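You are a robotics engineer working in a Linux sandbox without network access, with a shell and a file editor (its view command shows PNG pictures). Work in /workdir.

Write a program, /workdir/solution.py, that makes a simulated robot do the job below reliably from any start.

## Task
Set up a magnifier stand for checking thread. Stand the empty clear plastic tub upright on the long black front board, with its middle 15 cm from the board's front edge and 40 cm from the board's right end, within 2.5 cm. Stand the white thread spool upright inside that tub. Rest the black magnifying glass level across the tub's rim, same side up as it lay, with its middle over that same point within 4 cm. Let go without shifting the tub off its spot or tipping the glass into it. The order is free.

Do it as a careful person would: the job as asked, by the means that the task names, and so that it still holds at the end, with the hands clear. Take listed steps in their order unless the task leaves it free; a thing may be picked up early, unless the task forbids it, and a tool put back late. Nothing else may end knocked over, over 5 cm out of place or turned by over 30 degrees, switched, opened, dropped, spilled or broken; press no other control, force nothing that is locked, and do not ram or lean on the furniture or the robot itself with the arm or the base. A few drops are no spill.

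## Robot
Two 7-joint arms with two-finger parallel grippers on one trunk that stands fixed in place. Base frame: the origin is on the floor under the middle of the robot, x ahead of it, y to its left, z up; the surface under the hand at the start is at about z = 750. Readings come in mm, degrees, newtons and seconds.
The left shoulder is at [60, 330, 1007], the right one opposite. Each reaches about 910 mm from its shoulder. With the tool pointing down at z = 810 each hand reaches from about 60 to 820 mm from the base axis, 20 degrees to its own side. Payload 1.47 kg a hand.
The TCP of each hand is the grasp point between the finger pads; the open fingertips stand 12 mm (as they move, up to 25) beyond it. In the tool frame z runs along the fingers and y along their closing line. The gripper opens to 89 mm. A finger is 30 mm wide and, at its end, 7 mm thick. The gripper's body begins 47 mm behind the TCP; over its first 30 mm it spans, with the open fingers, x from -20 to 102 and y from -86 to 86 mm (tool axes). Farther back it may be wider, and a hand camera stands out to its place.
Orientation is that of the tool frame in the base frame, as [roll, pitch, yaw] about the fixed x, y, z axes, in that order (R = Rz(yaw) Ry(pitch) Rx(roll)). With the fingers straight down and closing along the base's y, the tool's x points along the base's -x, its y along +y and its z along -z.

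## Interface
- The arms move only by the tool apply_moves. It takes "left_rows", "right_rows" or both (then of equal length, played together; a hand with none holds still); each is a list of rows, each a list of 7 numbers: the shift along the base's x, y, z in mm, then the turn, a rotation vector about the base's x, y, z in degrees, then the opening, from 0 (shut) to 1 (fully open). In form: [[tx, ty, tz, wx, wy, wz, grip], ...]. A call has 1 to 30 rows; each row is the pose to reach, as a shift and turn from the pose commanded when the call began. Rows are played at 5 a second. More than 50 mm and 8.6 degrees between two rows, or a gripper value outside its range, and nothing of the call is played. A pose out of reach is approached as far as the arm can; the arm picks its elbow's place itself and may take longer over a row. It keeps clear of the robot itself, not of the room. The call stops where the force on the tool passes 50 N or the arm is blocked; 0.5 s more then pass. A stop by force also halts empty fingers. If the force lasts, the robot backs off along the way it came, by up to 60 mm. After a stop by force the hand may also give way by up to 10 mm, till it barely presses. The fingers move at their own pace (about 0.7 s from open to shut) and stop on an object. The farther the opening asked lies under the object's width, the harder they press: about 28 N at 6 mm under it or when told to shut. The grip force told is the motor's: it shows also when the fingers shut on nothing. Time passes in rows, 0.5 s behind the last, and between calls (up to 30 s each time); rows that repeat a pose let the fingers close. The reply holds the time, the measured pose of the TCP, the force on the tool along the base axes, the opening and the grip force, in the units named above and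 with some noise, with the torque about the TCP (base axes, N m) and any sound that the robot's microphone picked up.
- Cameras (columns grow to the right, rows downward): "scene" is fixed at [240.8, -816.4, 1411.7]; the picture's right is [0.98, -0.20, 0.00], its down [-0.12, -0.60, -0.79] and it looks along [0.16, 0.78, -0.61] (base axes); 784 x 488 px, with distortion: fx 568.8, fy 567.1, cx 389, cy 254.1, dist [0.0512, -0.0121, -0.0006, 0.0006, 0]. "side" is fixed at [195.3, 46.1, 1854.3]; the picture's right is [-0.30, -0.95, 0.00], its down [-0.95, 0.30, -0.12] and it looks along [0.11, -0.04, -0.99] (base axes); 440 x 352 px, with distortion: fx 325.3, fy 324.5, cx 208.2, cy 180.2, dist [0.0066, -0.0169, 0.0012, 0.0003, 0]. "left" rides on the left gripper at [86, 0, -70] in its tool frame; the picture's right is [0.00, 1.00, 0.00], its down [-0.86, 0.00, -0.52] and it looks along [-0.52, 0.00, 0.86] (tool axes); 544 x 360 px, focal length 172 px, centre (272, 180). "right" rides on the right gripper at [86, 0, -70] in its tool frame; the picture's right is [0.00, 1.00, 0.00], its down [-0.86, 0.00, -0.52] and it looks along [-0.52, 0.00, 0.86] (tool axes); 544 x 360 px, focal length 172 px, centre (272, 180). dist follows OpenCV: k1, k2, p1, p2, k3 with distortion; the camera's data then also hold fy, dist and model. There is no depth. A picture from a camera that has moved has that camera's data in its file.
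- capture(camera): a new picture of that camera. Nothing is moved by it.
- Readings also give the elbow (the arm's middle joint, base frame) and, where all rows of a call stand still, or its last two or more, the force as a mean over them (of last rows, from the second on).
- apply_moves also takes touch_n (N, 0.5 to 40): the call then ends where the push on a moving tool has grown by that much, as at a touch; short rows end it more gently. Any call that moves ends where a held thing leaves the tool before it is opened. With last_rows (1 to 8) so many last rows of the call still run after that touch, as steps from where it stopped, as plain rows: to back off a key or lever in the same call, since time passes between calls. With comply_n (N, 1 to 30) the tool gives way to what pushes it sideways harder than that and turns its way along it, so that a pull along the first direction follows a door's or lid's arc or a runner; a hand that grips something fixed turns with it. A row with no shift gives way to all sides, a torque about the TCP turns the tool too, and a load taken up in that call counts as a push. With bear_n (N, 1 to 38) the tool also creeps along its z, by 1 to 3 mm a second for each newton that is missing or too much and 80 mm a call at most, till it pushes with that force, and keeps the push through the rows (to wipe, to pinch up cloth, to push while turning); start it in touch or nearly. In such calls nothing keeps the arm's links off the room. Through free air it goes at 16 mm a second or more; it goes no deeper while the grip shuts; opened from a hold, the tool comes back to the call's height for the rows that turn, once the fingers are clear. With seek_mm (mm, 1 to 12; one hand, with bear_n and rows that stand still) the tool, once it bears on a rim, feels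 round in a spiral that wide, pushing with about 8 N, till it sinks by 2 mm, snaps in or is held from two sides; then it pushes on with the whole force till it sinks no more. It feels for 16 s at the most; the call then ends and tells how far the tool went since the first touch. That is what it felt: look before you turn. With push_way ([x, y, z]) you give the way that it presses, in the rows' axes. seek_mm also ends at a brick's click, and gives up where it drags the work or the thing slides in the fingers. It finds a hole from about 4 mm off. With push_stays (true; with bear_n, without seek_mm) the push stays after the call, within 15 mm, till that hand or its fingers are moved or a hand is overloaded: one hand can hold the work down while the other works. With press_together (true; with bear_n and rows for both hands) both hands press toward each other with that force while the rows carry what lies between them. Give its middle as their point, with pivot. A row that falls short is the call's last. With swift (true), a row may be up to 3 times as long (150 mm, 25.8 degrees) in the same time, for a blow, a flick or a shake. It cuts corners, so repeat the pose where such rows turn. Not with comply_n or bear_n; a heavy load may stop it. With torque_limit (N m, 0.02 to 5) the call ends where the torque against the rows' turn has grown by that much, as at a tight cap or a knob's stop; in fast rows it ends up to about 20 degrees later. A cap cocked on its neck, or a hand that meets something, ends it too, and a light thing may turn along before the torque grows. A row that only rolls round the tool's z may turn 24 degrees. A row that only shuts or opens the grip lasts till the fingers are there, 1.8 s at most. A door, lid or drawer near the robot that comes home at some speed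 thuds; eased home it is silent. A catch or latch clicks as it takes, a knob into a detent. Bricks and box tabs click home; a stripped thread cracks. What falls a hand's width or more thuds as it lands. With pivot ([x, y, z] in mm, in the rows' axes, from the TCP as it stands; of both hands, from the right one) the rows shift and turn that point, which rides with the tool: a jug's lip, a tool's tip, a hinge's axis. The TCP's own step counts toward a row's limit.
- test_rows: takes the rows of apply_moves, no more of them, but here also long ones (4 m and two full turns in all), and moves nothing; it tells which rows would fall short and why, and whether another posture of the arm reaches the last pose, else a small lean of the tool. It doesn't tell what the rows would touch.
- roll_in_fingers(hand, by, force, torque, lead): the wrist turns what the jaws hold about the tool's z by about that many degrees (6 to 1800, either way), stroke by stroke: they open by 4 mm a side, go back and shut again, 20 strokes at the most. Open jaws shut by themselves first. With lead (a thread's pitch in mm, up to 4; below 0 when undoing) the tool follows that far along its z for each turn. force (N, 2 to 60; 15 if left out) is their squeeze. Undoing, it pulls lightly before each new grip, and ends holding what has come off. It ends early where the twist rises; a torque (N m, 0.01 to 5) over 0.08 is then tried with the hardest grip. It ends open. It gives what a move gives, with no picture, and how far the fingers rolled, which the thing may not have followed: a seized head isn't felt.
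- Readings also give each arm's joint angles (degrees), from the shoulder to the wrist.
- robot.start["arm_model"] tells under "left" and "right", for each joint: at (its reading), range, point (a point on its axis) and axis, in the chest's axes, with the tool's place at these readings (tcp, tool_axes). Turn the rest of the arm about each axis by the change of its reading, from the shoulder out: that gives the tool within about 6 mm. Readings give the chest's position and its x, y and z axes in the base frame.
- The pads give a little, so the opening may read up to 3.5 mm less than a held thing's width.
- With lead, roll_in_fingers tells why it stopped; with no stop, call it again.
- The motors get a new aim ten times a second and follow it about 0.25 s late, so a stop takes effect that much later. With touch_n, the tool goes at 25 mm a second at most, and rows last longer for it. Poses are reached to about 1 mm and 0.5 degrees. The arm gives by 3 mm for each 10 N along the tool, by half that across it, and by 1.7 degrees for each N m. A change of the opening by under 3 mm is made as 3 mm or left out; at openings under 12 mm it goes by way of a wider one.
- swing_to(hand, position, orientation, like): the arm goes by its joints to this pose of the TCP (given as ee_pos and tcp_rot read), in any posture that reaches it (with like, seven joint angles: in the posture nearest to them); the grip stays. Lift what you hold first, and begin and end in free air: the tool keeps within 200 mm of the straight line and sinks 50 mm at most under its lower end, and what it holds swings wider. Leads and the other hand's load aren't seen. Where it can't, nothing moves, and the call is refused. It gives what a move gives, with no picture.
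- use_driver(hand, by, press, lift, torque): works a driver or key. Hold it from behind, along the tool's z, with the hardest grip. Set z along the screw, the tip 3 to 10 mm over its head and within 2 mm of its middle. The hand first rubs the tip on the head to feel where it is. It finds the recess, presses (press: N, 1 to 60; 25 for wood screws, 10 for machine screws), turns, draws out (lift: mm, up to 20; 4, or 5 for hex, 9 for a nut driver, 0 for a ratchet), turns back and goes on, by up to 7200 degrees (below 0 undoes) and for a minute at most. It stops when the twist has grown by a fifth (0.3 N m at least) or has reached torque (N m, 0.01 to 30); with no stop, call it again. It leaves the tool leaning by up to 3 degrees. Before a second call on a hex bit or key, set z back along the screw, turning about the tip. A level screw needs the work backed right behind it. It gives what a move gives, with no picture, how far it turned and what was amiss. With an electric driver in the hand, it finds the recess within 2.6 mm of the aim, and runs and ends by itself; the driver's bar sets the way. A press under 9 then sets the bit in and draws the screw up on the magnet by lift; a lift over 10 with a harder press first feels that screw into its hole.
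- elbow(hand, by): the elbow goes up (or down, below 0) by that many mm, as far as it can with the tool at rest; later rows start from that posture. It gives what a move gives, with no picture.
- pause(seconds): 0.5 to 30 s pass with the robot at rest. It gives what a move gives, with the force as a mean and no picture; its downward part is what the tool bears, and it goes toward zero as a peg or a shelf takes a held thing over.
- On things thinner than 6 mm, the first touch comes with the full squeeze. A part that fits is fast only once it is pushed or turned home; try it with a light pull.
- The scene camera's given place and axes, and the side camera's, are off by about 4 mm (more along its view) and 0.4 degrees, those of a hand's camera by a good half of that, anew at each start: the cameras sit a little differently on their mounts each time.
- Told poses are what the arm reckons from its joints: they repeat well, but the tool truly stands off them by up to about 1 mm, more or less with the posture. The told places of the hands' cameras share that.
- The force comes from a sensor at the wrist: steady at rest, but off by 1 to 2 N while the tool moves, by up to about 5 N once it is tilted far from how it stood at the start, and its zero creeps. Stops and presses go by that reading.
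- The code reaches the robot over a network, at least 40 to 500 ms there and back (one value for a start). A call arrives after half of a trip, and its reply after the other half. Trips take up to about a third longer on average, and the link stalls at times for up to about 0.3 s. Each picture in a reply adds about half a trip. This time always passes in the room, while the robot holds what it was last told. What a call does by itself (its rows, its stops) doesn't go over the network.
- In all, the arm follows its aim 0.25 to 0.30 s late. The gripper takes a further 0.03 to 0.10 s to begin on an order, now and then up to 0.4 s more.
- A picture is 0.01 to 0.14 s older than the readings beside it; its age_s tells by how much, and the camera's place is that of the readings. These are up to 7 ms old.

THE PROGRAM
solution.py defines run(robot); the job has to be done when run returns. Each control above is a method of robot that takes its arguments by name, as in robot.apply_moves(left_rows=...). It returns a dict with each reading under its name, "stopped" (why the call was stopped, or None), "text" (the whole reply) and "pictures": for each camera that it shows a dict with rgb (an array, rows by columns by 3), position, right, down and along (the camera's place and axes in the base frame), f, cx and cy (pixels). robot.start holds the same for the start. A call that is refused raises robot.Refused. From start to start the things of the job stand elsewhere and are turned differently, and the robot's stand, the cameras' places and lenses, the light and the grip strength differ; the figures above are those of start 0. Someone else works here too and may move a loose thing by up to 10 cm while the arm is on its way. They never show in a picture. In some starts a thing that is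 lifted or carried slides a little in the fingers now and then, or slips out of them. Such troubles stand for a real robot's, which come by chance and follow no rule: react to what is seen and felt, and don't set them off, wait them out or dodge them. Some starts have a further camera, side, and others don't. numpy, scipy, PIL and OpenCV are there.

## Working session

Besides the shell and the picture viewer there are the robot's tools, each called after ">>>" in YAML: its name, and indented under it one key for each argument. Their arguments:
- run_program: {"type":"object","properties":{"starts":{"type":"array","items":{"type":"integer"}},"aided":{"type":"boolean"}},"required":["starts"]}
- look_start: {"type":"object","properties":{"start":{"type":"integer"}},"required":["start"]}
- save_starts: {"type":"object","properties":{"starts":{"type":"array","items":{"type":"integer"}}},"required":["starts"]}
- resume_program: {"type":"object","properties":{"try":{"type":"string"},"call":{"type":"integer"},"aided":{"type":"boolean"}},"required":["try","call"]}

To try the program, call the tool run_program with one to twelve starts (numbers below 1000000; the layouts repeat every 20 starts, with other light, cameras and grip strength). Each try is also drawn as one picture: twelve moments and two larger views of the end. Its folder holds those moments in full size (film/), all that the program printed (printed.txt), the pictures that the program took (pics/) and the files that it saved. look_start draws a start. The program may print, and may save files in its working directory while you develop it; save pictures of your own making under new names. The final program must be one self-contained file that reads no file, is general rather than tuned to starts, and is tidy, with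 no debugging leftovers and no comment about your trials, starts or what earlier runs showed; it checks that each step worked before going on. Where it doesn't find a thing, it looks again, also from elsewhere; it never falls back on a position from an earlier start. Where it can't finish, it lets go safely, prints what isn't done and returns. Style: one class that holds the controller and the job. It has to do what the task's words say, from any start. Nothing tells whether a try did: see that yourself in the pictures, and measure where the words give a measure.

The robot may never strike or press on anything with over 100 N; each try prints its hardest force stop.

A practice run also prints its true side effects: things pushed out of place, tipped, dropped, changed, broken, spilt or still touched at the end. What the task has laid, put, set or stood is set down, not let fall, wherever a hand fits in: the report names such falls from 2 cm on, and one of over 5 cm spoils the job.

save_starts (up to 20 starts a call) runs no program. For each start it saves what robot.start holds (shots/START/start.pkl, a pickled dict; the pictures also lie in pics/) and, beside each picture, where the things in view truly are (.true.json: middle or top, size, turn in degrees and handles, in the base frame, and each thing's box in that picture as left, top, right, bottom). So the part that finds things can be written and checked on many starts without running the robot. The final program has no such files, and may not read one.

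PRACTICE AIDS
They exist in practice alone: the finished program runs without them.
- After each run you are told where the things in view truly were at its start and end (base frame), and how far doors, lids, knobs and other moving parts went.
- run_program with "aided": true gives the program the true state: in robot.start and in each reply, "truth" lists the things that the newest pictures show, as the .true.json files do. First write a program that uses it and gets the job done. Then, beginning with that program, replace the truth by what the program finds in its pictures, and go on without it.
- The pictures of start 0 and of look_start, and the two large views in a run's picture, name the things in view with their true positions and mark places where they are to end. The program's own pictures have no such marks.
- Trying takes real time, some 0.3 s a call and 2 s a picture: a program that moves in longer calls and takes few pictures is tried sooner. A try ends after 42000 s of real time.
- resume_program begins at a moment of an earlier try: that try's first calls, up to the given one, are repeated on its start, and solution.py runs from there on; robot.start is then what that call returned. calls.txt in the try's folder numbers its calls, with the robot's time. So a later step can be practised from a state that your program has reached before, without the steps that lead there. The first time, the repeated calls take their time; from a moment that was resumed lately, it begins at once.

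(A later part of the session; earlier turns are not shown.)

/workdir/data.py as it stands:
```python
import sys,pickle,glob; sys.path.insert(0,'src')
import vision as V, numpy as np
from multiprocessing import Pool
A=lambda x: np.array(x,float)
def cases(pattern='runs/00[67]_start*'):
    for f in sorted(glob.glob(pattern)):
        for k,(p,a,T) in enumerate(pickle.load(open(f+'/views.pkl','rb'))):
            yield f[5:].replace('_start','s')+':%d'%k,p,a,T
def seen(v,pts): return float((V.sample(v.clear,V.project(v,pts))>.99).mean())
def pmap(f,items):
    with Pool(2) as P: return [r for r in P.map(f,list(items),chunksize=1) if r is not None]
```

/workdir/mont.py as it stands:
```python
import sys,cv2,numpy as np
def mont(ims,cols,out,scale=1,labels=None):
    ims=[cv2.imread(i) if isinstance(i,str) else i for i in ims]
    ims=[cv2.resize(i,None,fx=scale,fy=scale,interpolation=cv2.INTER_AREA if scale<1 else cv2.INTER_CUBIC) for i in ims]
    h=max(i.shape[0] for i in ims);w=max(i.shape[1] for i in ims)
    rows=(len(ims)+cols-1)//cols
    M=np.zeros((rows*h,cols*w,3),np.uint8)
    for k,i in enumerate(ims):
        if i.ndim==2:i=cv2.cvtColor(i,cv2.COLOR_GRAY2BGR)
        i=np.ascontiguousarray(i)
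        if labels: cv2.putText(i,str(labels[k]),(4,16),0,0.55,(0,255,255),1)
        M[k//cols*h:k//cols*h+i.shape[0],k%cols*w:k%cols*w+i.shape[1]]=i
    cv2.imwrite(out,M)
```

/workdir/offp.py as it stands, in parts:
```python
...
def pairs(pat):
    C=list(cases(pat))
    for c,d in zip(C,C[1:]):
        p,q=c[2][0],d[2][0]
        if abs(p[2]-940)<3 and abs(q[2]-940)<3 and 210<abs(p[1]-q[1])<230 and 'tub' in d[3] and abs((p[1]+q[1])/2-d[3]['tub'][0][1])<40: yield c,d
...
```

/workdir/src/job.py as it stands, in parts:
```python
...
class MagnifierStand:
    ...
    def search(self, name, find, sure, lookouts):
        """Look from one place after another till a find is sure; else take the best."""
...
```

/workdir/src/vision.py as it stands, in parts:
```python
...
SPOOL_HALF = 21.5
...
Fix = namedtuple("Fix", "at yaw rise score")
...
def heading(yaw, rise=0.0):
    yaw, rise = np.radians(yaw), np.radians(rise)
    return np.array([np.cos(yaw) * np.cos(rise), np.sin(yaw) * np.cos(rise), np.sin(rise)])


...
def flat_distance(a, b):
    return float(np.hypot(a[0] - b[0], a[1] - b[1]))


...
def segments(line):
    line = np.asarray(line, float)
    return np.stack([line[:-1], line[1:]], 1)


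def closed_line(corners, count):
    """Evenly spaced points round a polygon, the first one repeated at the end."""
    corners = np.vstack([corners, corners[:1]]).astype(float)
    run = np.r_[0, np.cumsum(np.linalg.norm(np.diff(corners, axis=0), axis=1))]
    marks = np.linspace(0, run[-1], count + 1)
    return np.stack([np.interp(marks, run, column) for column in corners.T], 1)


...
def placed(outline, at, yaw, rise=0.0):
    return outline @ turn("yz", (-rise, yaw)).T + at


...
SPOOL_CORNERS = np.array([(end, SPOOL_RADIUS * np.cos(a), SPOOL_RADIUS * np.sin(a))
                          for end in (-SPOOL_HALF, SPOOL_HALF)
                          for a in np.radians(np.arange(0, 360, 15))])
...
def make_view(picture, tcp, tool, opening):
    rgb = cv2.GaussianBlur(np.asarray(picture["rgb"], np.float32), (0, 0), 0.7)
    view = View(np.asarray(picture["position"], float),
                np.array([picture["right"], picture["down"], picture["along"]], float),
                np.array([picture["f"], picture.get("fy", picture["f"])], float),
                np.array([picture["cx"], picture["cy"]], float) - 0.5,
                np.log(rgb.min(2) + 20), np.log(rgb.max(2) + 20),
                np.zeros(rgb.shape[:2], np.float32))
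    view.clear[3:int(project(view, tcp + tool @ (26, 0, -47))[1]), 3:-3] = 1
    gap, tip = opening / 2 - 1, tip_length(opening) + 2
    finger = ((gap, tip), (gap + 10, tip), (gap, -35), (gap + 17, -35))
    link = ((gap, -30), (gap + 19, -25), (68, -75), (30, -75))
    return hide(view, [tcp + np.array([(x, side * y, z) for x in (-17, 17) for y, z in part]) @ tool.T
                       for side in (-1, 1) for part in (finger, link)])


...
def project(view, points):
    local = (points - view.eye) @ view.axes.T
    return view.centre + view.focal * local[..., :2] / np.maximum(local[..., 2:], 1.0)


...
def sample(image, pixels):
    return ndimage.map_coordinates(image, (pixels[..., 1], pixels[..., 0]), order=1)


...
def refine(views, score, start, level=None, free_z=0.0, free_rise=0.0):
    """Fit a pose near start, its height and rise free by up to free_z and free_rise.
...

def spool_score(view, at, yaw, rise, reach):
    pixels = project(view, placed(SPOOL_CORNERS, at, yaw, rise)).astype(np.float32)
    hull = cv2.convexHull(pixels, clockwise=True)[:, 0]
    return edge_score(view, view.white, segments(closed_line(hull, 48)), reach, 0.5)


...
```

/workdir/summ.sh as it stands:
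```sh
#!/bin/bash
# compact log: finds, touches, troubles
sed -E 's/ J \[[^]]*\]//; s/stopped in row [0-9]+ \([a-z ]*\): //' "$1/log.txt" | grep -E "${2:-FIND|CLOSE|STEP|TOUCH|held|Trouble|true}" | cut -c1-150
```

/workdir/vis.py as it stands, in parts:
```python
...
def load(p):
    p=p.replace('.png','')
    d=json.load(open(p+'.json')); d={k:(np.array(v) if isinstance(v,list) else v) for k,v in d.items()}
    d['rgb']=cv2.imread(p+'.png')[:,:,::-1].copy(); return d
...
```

View /workdir/runs/011_start2014/film.png

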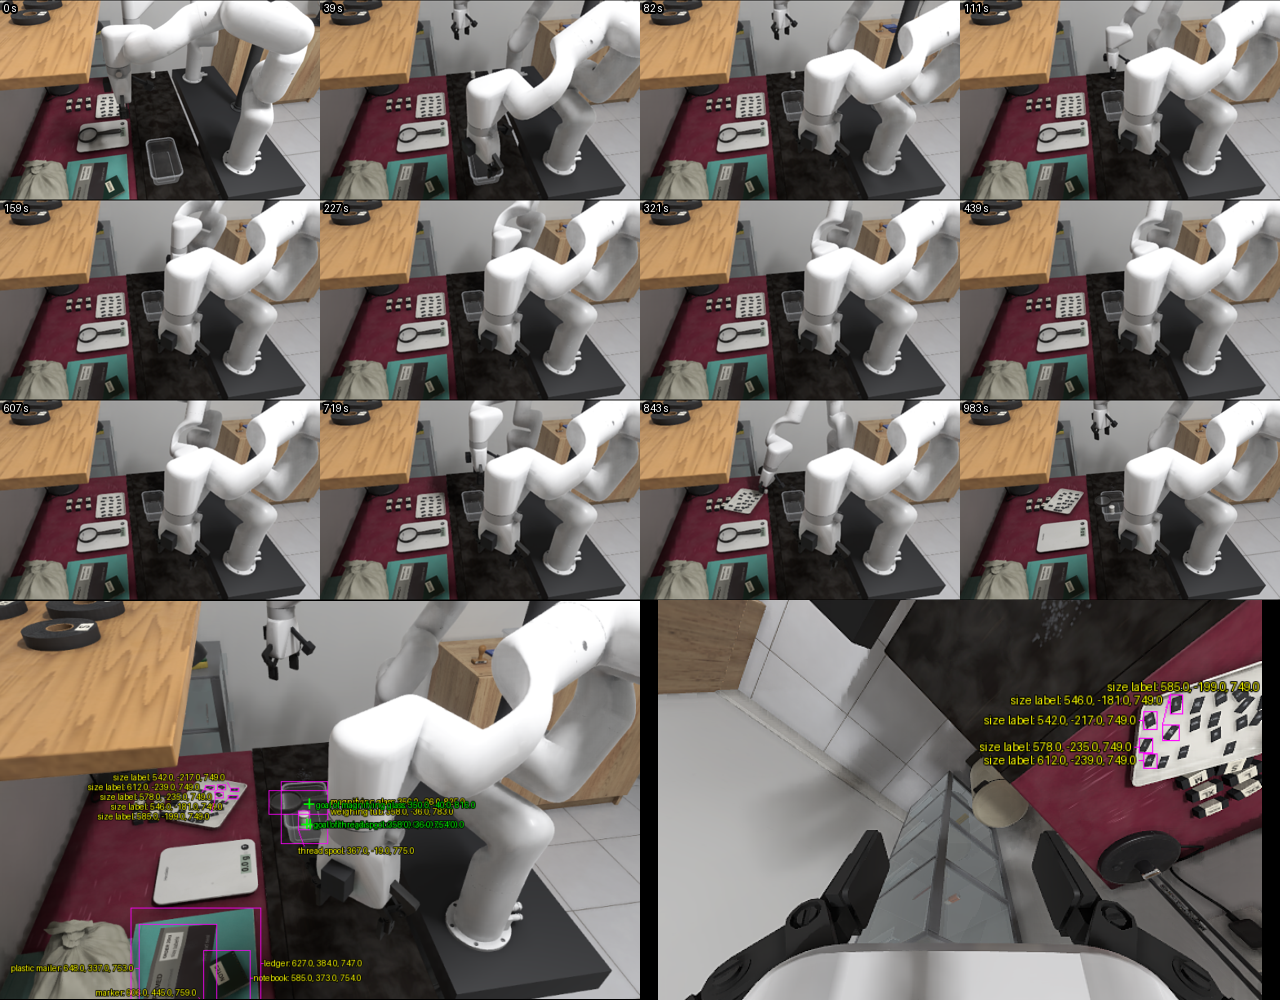

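```bash
cd /workdir; sed -E 's/ J \[[^]]*\]//; s/stopped in row [0-9]+ \([a-z ]*\): //; s/ F \[[^]]*\]//' runs/011_start2014/log.txt | awk '/STEP place_spool/{c++} c>=6' | grep -E 'FIND spool|CLOSE|Trouble|STEP place|true spool|TOUCH|blocked|force' | awk 'NR>=1' | uniq | cut -c1-130 | head -70; echo; ./summ.sh runs/011_start3015 'true spool|STEP place|lay_|TOUCH| w (1|2)[0-9]\.' | sed -E 's/ F \[[^]]*\]//' | sed -n 8,50p
```

```text
STEP place_spool
    FIND spool(1) [521.7 -36.9 764. ] yaw 181.3 rise 0 score 0.80 err [306.7  30.1   0. ]
    FIND spool(1) [626.7 -51.3 764. ] yaw 96.8 rise 0 score 0.64 err [411.7  15.7   0. ]
    FIND spool(1) [ 704.3 -177.1  764. ] yaw 177.4 rise 0 score 0.74 err [ 489.3 -110.1    0. ]
    FIND spool(1) [ 779.7 -124.1  764. ] yaw 98.9 rise 0 score 0.75 err [564.7 -57.1   0. ]
Trouble: the right hand fell short of its aim.
    FIND spool(2) none
STEP place_spool
    FIND spool(1) [508.9 -50.2 764. ] yaw 83.3 rise 0 score 0.77 err [293.9  16.8   0. ]
    FIND spool(1) [212.1 -65.8 764. ] yaw 138.6 rise 0 score 0.87 err [-2.9  1.2  0. ]
    FIND spool(1) [214.3 -65.6 764. ] yaw 138.1 rise 0 score 0.84 err [-0.7  1.4  0. ]
    CLOSE d=0 spool(1) [213.9 -65.7 764. ] yaw 138.8 rise 0 score 0.85 err [-1.1  1.3  0. ]
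        true spool [213.0, -65.0, 764.0] -132.0 90
        true spool [204.0, -75.0, 765.0] -132.0 90
        true spool [205.0, -76.0, 829.0] -132.0 90
        true spool [205.0, -77.0, 874.0] -132.0 90
        true spool [206.0, -76.0, 874.0] -132.0 90
    FIND spool(1) [ 319.4 -108.4  764. ] yaw 134.1 rise 0 score 0.70 err [ 113.4  -32.4 -110. ]
        true spool [306.0, -110.0, 874.0] -136.0 90
    FIND spool(1) none
Trouble: the thing to take is no longer in sight.
        true spool [375.0, -182.0, 936.0] -90.0 90
        true spool [375.0, -182.0, 935.0] -90.0 90
        true spool [375.0, 38.0, 935.0] -90.0 90
        true spool [375.0, 37.0, 936.0] -90.0 90
    FIND spool(2) none
STEP place_spool
        true spool [330.0, -303.0, 955.0] -90.0 89
        true spool [330.0, -303.0, 956.0] -90.0 89
    FIND spool(1) [520.4 -38.  764. ] yaw 175.5 rise 0 score 0.77 err [ 190.4  265.  -192. ]
        true spool [330.0, -71.0, 955.0] -90.0 90
    FIND spool(1) none
        true spool [335.0, -475.0, 995.0] -135.0 90
        true spool [335.0, -474.0, 995.0] -135.0 90
        true spool [335.0, -473.0, 995.0] -135.0 90
    FIND spool(1) none
        true spool [335.0, -474.0, 995.0] -135.0 90
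    FIND spool(1) none
        true spool [335.0, -473.0, 995.0] -135.0 90
        true spool [335.0, -474.0, 995.0] -135.0 90
    FIND spool(1) none
        true spool [411.0, -192.0, 916.0] -90.0 90
        true spool [410.0, -192.0, 915.0] -90.0 90
    FIND spool(1) none
        true spool [396.0, -411.0, 915.0] -109.0 90
        true spool [396.0, -410.0, 915.0] -109.0 90
    FIND spool(1) none
        true spool [506.0, -239.0, 759.0] 54.0 90
    FIND spool(1) none
Trouble: the thing to take is no longer in sight.
    FIND spool(2) none
STEP place_spool
    FIND spool(1) [ 499.8 -239.5  764. ] yaw 148.1 rise 0 score 0.82 err [-6.2 -0.5  5. ]
    FIND spool(1) [ 502.7 -236.3  764. ] yaw 144.4 rise 0 score 0.85 err [-3.3  2.7  5. ]
    CLOSE d=7 spool(1) [ 497.1 -232.3  764. ] yaw 144.0 rise 0 score 0.79 err [-8.9  6.7  5. ]
        true spool [503.0, -237.0, 759.0] 54.0 90
        true spool [503.0, -238.0, 759.0] 54.0 90
    FIND spool(1) [ 498.5 -235.4  764. ] yaw 143.0 rise 0 score 0.73 err [-4.5  2.6  5. ]
438 R 843.0 [492.8, -231.3, 786.5] [-180.0, 19.9, 143.2] w 56.0 TOUCH 
    CLOSE d=6 spool(1) [ 494.4 -231.5  764. ] yaw 144.0 rise 0 score 0.77 err [-8.6  6.5  5. ]
        true spool [503.0, -239.0, 759.0] 53.0 90
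        true spool [504.0, -239.0, 775.0] 53.0 90
        true spool [501.0, -237.0, 781.0] 117.0 110
        true spool [350.0, -266.0, 781.0] 81.0 180
445 R 856.1 [350.2, -295.8, 785.9] [-179.0, -70.2, 89.2] w 26.8 TOUCH 
        true spool [350.0, -266.0, 772.0] 81.0 180
        true spool [350.0, -266.0, 774.0] 81.0 179
447 R 858.8 [350.1, -296.0, 786.0] [-178.9, -70.2, 89.2] w 26.8 TOUCH 
        true spool [350.0, -266.0, 772.0] 81.0 179
    FIND spool(2) none

58 R 108.8 [483.9, -292.4, 804.7] [180.0, -0.1, 173.1] w 27.2  
        true spool [482.0, -292.0, 788.0] 67.0 0
59 R 109.6 [483.4, -292.3, 819.3] [-180.0, -0.1, 173.2] w 27.2  
        true spool [481.0, -292.0, 803.0] 67.0 0
60 R 112.7 [471.8, -285.4, 812.6] [179.8, 55.4, 148.0] w 27.2  
        true spool [482.0, -292.0, 801.0] 49.0 55
        true spool [503.0, -319.0, 764.0] 32.0 90
STEP place_spool
76 R 143.1 [500.6, -316.1, 781.4] [-179.7, 19.9, 122.0] w 27.7  
        true spool [503.0, -319.0, 764.0] 31.0 90
77 R 144.3 [500.5, -316.1, 797.2] [-179.8, 19.9, 121.9] w 27.7  
        true spool [503.0, -320.0, 780.0] 31.0 90
78 R 145.8 [504.5, -321.5, 806.4] [179.6, 0.3, 122.0] w 27.7  
        true spool [503.0, -320.0, 789.0] 25.0 109
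STEP lay_aside
79 R 149.4 [401.7, -341.3, 793.6] [179.2, -70.1, 90.8] w 27.7  
        true spool [402.0, -324.0, 790.0] -19.0 179
80 R 151.9 [401.3, -341.9, 775.6] [179.7, -70.4, 90.5] w 27.7 TOUCH 
        true spool [401.0, -325.0, 772.0] -19.0 179
STEP place_spool
95 R 181.6 [403.9, -325.0, 788.7] [-180.0, 0.0, 168.7] w 27.2  
        true spool [401.0, -325.0, 772.0] -19.0 180
96 R 182.8 [403.9, -324.8, 805.3] [-180.0, 0.0, 168.7] w 27.2  
        true spool [401.0, -325.0, 788.0] -19.0 180
97 R 188.3 [403.8, -91.1, 874.3] [179.9, -0.2, 179.8] w 27.2  
        true spool [401.0, -91.0, 857.0] -8.0 180
99 R 190.0 [403.7, -90.5, 822.4] [179.8, 0.1, 179.8] w 27.2  
        true spool [401.0, -91.0, 805.0] -7.0 180
100 R 193.5 [403.4, -90.6, 792.7] [179.9, 0.1, 179.8] w 27.2 TOUCH 
        true spool [401.0, -91.0, 775.0] -7.0 180
STEP place_glass
117 L 226.7 [655.4, 49.2, 790.3] [179.9, -0.1, 179.8] w 19.9  
118 L 228.0 [655.2, 49.6, 805.5] [179.9, -0.3, 179.8] w 19.9  
119 L 232.4 [390.1, 73.6, 805.1] [179.9, -0.2, 179.8] w 19.9  
120 L 237.1 [389.3, -90.9, 863.3] [-179.8, -0.1, 179.9] w 19.9  
122 L 240.0 [388.7, -90.9, 843.0] [-179.8, -0.1, 179.9] w 19.9 TOUCH 
```

```bash
cd /workdir; export OMP_NUM_THREADS=1; python3 - <<'E'
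from data import *
from vision import *
from mont import mont
ims=[];L=[];seenk=set()
for name,p,a,T in list(cases('runs/011_start3015'))+list(cases('runs/011_start2014')):
    if 'spool' not in T: continue
    at,yaw,tilt=T['spool']; v=make_view(p,*a); d=np.linalg.norm(v.eye-at)
    key=(name[:8],round(tilt/90),d<130,round(yaw/15))
    if d>200 or key in seenk or at[2]>800: continue
    u=project(v,A(at)); r=int(172*36/d)+2
    if not(r<u[0]<544-r and r<u[1]<360-r): continue
    seenk.add(key)
    c=np.asarray(p['rgb'])[int(u[1])-r:int(u[1])+r,int(u[0])-r:int(u[0])+r,::-1]
    ims.append(cv2.resize(c,(240,240),interpolation=cv2.INTER_CUBIC)); L.append('%s t%d y%d d%d'%(name[4:],tilt,yaw,d))
print(len(ims)); mont(ims[:20],5,'v/m.png',1,L)
E
```

```text
11
```

View /workdir/v/m.png

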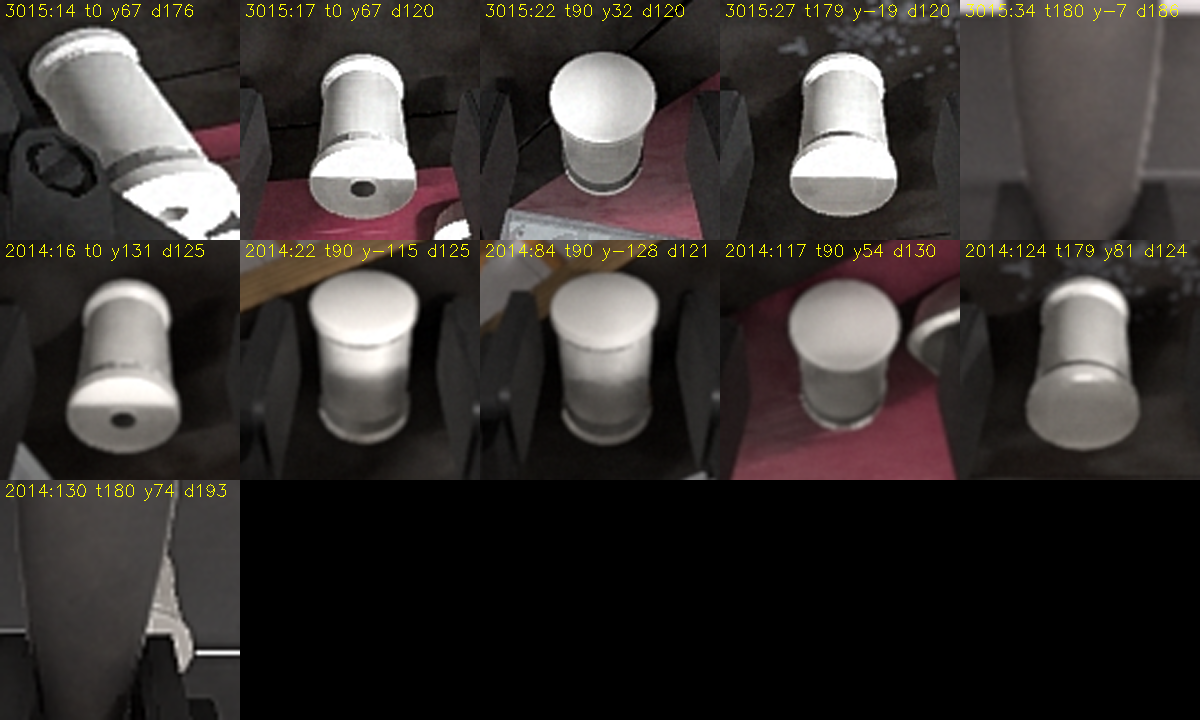

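```bash
cd /workdir; export OMP_NUM_THREADS=1; python3 - <<'E'
from data import *
from vision import *
from mont import mont
import re
C=list(cases('runs/011_start2014'))
ims=[];L=[];k=None
for l in open('runs/011_start2014/log.txt'):
    m=re.search(r'capture \w+ view (\d+)',l)
    if m:k=int(m.group(1))
    m=re.search(r'FIND spool\(1\) \[(.*?)\] yaw (\S+) rise (\S+) score (\S+) err \[(.*?)\]',l)
    if m and abs(float(m.group(5).split()[0]))>150:
        name,p,a,T=C[k]; v=make_view(p,*a); im=np.ascontiguousarray(np.asarray(p['rgb'])[...,::-1])
        px=project(v,placed(SPOOL_CORNERS,A(m.group(1).split()),float(m.group(2)),float(m.group(3))))
        cv2.polylines(im,[cv2.convexHull(px.round().astype(np.int32))],True,(0,255,0),1)
        ims.append(im);L.append('%d %s'%(k,m.group(4)))
print(len(ims)); mont(ims[-6:],3,'v/m.png',0.75,L[-6:])
import pickle
st=pickle.load(open('shots/0/start.pkl','rb'))
print([j['range'] for j in st['arm_model']['right']['joints']] if 'joints' in st['arm_model']['right'] else st['arm_model']['right'])
E
./summ.sh runs/011_start9017 'STEP (place|rem|<)|true (glass|tub)|Trouble|FIND glass\(2\) \[|TOUCH|CLOSE|held' | sed -E 's/ F \[[^]]*\]//; s/^ +//' | awk '/drop9/{c=1} c' | head -62
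```

```text
9
{'at': [77.22, -36.75, -44.58, 123.39, -25.01, 85.2, -138.76], 'range': [[-175.0, 175.0], [-116.0, 118.0], [-175.0, 175.0], [-3.0, 181.0], [-175.0, 175.0], [-95.0, 178.0], [-175.0, 175.0]], 'point': [[60.0, -330.0, 0.0], [60.0, -330.0, 0.0], [21.2, -501.0, 234.8], [63.8, -479.9, 257.1], [346.6, -275.8, 298.0], [346.6, -275.8, 298.0], [403.8, -225.9, 200.9]], 'axis': [[0.0, 0.0, 1.0], [-0.9752, 0.2212, 0.0], [-0.1324, -0.5835, 0.8013], [-0.5702, 0.706, 0.4199], [0.7498, 0.6562, -0.0851], [-0.6586, 0.7525, -0.0014], [-0.0001, -0.002, -1.0]], 'slides': [False, False, False, False, False, False, False], 'tcp': [403.8, -226.2, 51.1], 'tool_axes': [[-1.0, 0.0008, 0.0001], [0.0008, 1.0, -0.002], [-0.0001, -0.002, -1.0]]}
STEP <drop9>
true glass [358.0, -48.0, 845.0] 0.0 1
true tub [395.0, -87.0, 783.0] -2.0 0
true glass [360.0, -56.0, 813.0] 6.0 33
Trouble: the load slipped out of the fingers.
FIND glass(2) [365.2 -50.3 813. ] yaw 10.3 rise -36 score 0.32 err [5.2 5.7 0. ]
STEP remove_glass
CLOSE d=4 glass(1) [354.6 -58.2 813. ] yaw 5.0 rise -31 score 0.22 err [-5.4 -2.2  0. ]
true glass [361.0, -57.0, 813.0] 6.0 33
true tub [396.0, -86.0, 783.0] -3.0 0
true glass [362.0, -57.0, 813.0] 7.0 33
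92 L 217.3 [321.0, -61.2, 902.8] [-179.9, -31.5, -173.8] w 9.5 the held thing left the tool 
true tub [407.0, -85.0, 783.0] 2.0 0
true glass [370.0, -56.0, 813.0] 4.0 34
Trouble: the load slipped out of the fingers.
FIND glass(2) [369.1 -53.8 813. ] yaw 4.0 rise -35 score 0.35 err [-0.9  2.2  0. ]
STEP remove_glass
CLOSE d=1 glass(1) [368.5 -57.1 813. ] yaw 3.9 rise -33 score 0.19 err [-1.5 -1.1  0. ]
true glass [371.0, -56.0, 813.0] 4.0 34
110 L 259.5 [332.6, -58.1, 874.6] [-179.8, -33.8, -177.2] w 10.0 the held thing left the tool 
true tub [406.0, -85.0, 784.0] 2.0 2
true glass [369.0, -54.0, 813.0] 3.0 33
Trouble: the load slipped out of the fingers.
true tub [407.0, -85.0, 783.0] 2.0 0
true glass [371.0, -54.0, 813.0] 3.0 34
FIND glass(2) [369. -51. 813.] yaw 3.7 rise -35 score 0.37 err [-2.  3.  0.]
STEP remove_glass
CLOSE d=1 glass(1) [371.2 -54.3 813. ] yaw 3.8 rise -33 score 0.23 err [ 0.2 -0.3  0. ]
true glass [370.0, -54.0, 829.0] 3.0 34
128 L 303.3 [335.1, -56.3, 948.8] [179.9, -33.3, -177.6] w 9.5 the held thing left the tool 
true tub [373.0, -70.0, 783.0] 24.0 0
true glass [327.0, -52.0, 812.0] 10.0 33
Trouble: the load slipped out of the fingers.
STEP place_tub
CLOSE d=4 tub(1) [380.2 -69.8 816. ] yaw 24.4 rise 0 score 0.60 err [7.2 0.2 0. ]
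true tub [377.0, -69.0, 783.0] 25.0 1
true glass [331.0, -50.0, 813.0] 9.0 34
true tub [376.0, -69.0, 800.0] 25.0 1
true glass [330.0, -50.0, 830.0] 9.0 34
true tub [399.0, -87.0, 799.0] 0.0 1
true glass [366.0, -49.0, 829.0] -15.0 34
149 L 356.1 [456.4, -85.2, 813.0] [169.0, 0.2, -89.7] w 4.5 TOUCH 
true tub [400.0, -87.0, 784.0] 0.0 1
true glass [366.0, -50.0, 814.0] -15.0 34
true tub [400.0, -87.0, 783.0] 0.0 0
true glass [366.0, -50.0, 812.0] -15.0 33
FIND glass(2) [367.9 -48.4 813. ] yaw -11.9 rise -37 score 0.31 err [1.9 1.6 1. ]
STEP remove_glass
CLOSE d=3 glass(1) [365.4 -48.8 813. ] yaw -13.3 rise -34 score 0.28 err [-0.6  1.2  1. ]
true glass [366.0, -50.0, 812.0] -14.0 33
true glass [366.0, -50.0, 829.0] -14.0 34
true glass [397.0, 149.0, 775.0] 0.0 5
169 L 408.8 [344.1, 148.7, 778.8] [179.7, -0.2, -179.8] w 25.2 TOUCH 
true glass [397.0, 149.0, 761.0] 0.0 5
true glass [397.0, 149.0, 759.0] 0.0 0
STEP place_glass
CLOSE d=1 glass(1) [396.5 147.8 759. ] yaw 0.3 rise 1 score 0.49 err [-0.5 -1.2  0. ]
true glass [397.0, 147.0, 759.0] 1.0 1
true glass [397.0, 147.0, 775.0] 1.0 1
true glass [399.0, 80.0, 774.0] 0.0 1
true glass [400.0, -84.0, 845.0] 1.0 1
CLOSE d=4 tub(1) [398.2 -87.7 816. ] yaw 0.8 rise 0 score 0.65 err [-1.8 -0.7  0. ]
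```

View /workdir/v/m.png

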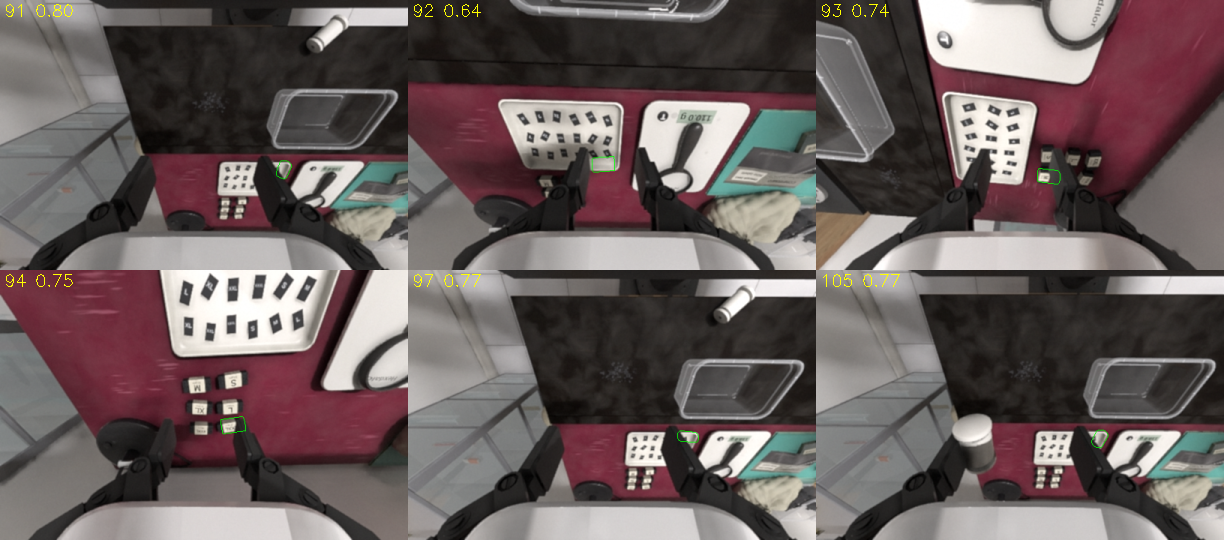

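```bash
cd /workdir; export OMP_NUM_THREADS=1; ./summ.sh runs/011_start9017 'STEP (place|rem|<)|FIND spool\(2|FIND tub\(2|Trouble|held' | sed -E 's/ F \[[^]]*\]//; s/^ +//' | sed -n '/place_tub/,$p' | tail -42 | head -22;  python3 - <<'E'
from offp import *
from mont import mont
P=[p for p in pairs('runs/011_start9017')]
ims=[];L=[]
for c,d in P:
    T=d[3]; 
    if 'glass' in T and (T['glass'][0][2]>820 or abs(T['glass'][0][0]-327)<2) and len(ims)<4:
        for x in (c,d): ims.append(np.asarray(x[1]['rgb'])[:260,60:480,::-1]); L.append(x[0])
mont(ims,2,'v/m.png',1.2,L)
E
```

```text
FIND spool(2) [ 373.9 -102.5  775.5] yaw -2.8 rise 90 score 0.84 err [-1.1  3.5  0.5]
STEP place_glass
FIND tub(2) [398.3 -83.6 816. ] yaw 0.9 rise 0 score 0.56 err [-1.7  3.4  0. ]
FIND spool(2) none
STEP remove_glass
FIND tub(2) [399.  -83.6 816. ] yaw 0.7 rise 0 score 0.66 err [-1.   3.4  0. ]
FIND spool(2) [ 373.9 -102.5  775.5] yaw -1.2 rise 90 score 0.84 err [-1.1  3.5  0.5]
STEP place_glass
FIND tub(2) [398.8 -83.7 816. ] yaw 0.7 rise 0 score 0.55 err [-1.2  3.3  0. ]
FIND spool(2) none
STEP remove_glass
FIND tub(2) [399.1 -83.6 816. ] yaw 0.4 rise 0 score 0.65 err [-0.9  3.4  0. ]
FIND spool(2) [ 373.9 -102.4  775.5] yaw 0.4 rise 90 score 0.84 err [-1.1  3.6  0.5]
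STEP place_glass
FIND tub(2) [398.8 -83.6 816. ] yaw 1.1 rise 0 score 0.55 err [-1.2  3.4  0. ]
FIND spool(2) none
STEP remove_glass
FIND tub(2) [399.2 -83.8 816. ] yaw 0.3 rise 0 score 0.67 err [-0.8  3.2  0. ]
FIND spool(2) [ 374.2 -102.6  775.5] yaw 0.7 rise 90 score 0.84 err [-0.8  3.4  0.5]
STEP place_glass
FIND tub(2) [399.  -83.9 816. ] yaw 0.5 rise 0 score 0.56 err [-2.   3.1  0. ]
FIND spool(2) none
```

View /workdir/v/m.png

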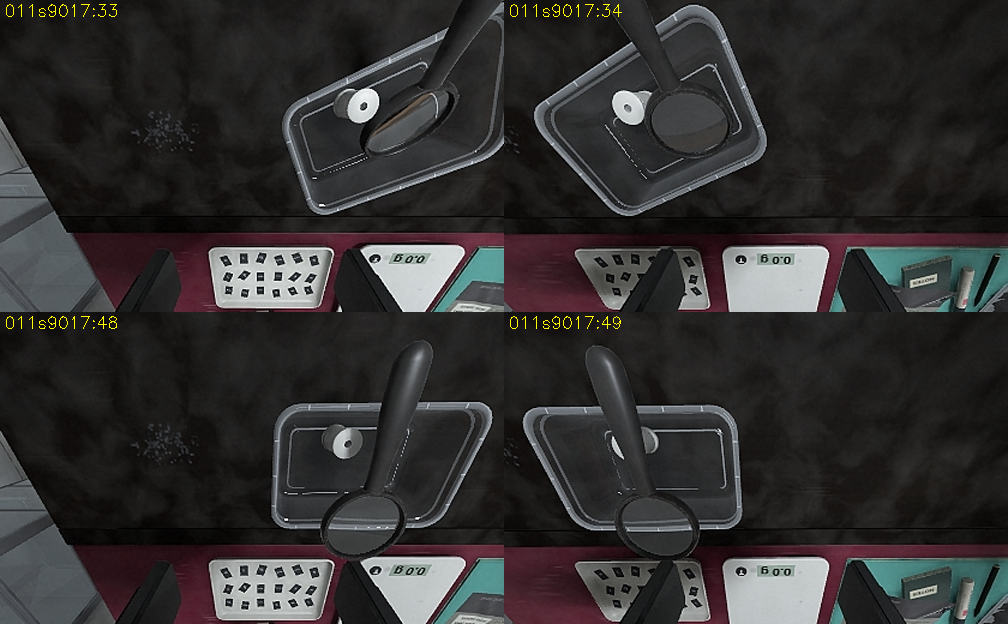

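```bash
cd /workdir; export OMP_NUM_THREADS=1; python3 - <<'E'
s=open('src/vision.py').read()
def rep(a,b):
    global s
    assert s.count(a)==1,(a,s.count(a)); s=s.replace(a,b)
rep('def spool_score(view, at, yaw, rise, reach):','def spool_score(view, at, yaw, rise, reach, shown=0.9):')
rep('segments(closed_line(hull, 48)), reach, 0.5)\n','''segments(closed_line(hull, 48)), reach, shown)


def shows_hole(view, at, yaw, rise):
    """Whether the end of the spool that heads this way has the dark hole that marks its top."""
    middles = np.array([(SPOOL_HALF, y, z) for y in range(-6, 7) for z in range(-6, 7)], float)
    rings = middles[:, None] + [(0, *7.5 * heading(angle)[:2]) for angle in range(0, 360, 45)]
    middle, ring = (sample(view.white, project(view, placed(points, at, yaw, rise)))
                    for points in (middles, rings))
    return (ring.min(1) - middle).max() > 0.2
''')
open('src/vision.py','w').write(s)
E
cat > offh.py <<'E'
from data import *
from vision import *
def hc(view, at, yaw, rise):
    middles = np.array([(SPOOL_HALF, y, z) for y in range(-6, 7) for z in range(-6, 7)], float)
    rings = middles[:, None] + [(0, *7.5 * heading(angle)[:2]) for angle in range(0, 360, 45)]
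    middle, ring = (sample(view.white, project(view, placed(points, at, yaw, rise))) for points in (middles, rings))
    return (ring.min(1) - middle).max()
def one(c):
    name,p,a,T=c
    if 'spool' not in T: return
    at,yaw,tilt=T['spool']; at=A(at); v=make_view(p,*a); d=np.linalg.norm(v.eye-at)
    if d>380 or seen(v,at[None]+[[0,0,0],[0,0,21]])<1 or at[2]>800: return
    if 'glass' in T and flat_distance(T['glass'][0],at)<90: return
    if abs(tilt-90)<10:
        f=refine([v],spool_score,Fix(at,yaw+90,0.,0),free_z=4)
        c=(v.eye-at)@heading(f.yaw)/d
        return name,'lying',round(d),round(abs(c),2),round(f.score,2),round(hc(v,f.at,f.yaw+180*(c<0),0),2),c>0
    f=refine([v],spool_score,Fix(at,0.,90.,0),free_z=4)
    return name,'up' if tilt<45 else 'down',round(d),round((v.eye[2]-at[2]-21)/d,2),round(f.score,2),round(hc(v,f.at,0,90),2)
if __name__=='__main__':
    R=pmap(one,cases(sys.argv[1]))
    U=[r for r in R if r[1]=='up' and r[4]>.6]
    for lo,hi in((0,150),(150,230),(230,290),(290,380)):
        x=[r[5] for r in U if lo<=r[2]<hi]; print(lo,hi,len(x),np.percentile(x,(0,5,50)).round(2))
    print(sorted(U,key=lambda r:r[5])[:6])
    print([r[2:] for r in R if r[1]=='down'])
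    for side in (True,False): print(side,sorted(set((r[2]//30*30,round(r[3],1),round(r[5],1)) for r in R if r[1]=='lying' and r[6]==side and r[4]>.6)))
E
python3 offh.py 'runs/0[01][16789]_start*' | sed 's/np.float64//g; s/np.float32//g' | tr -d '()' | cut -c1-900
```

```text
0 150 18 [0.23 0.65 0.89]
150 230 41 [0.28 0.32 0.55]
230 290 136 [0.18 0.22 0.52]
290 380 82 [0.   0.24 0.41]
['009s3:11', 'up', 378, 0.58, 0.69, 0.0, '008s10:52', 'up', 268, 0.81, 0.86, 0.18, '008s10:60', 'up', 267, 0.8, 0.86, 0.18, '009s8:31', 'up', 268, 0.8, 0.83, 0.18, '008s2:44', 'up', 270, 0.8, 0.87, 0.2, '009s8:42', 'up', 268, 0.8, 0.83, 0.2]
[275, 0.79, 0.86, -0.06, 280, 0.85, 0.86, -0.05, 212, 0.81, 0.87, -0.04, 125, 0.54, 0.83, 0.0, 279, 0.77, 0.76, -0.03, 266, 0.81, 0.83, -0.03, 276, 0.79, 0.89, 0.0, 279, 0.85, 0.9, -0.0, 209, 0.82, 0.9, 0.01, 120, 0.56, 0.88, -0.03, 268, 0.81, 0.83, 0.01, 268, 0.8, 0.86, 0.0]
True [90, 0.2, -0.1, 120, 0.9, -0.1, 150, 0.1, -0.0, 180, 0.1, -0.0, 180, 0.3, -0.1, 180, 0.3, -0.0, 180, 0.3, 0.2, 210, 0.0, -0.1, 210, 0.2, -0.2, 210, 0.4, -0.1, 240, 0.0, -0.1, 240, 0.1, -0.0, 240, 0.3, -0.1, 240, 0.6, -0.1, 270, 0.0, -0.1, 270, 0.6, -0.1, 300, 0.3, -0.0, 300, 0.4, -0.0, 300, 0.6, -0.1, 330, 0.4, -0.1, 330, 0.7, -0.1]
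False [120, 0.7, -0.1, 180, 0.0, -0.3, 180, 0.0, -0.1, 180, 0.3, 0.0, 210, 0.0, -0.2, 210, 0.4, -0.1, 240, 0.1, -0.0, 240, 0.2, -0.1, 270, 0.0, -0.1, 270, 0.0, -0.0, 270, 0.1, -0.0]
```

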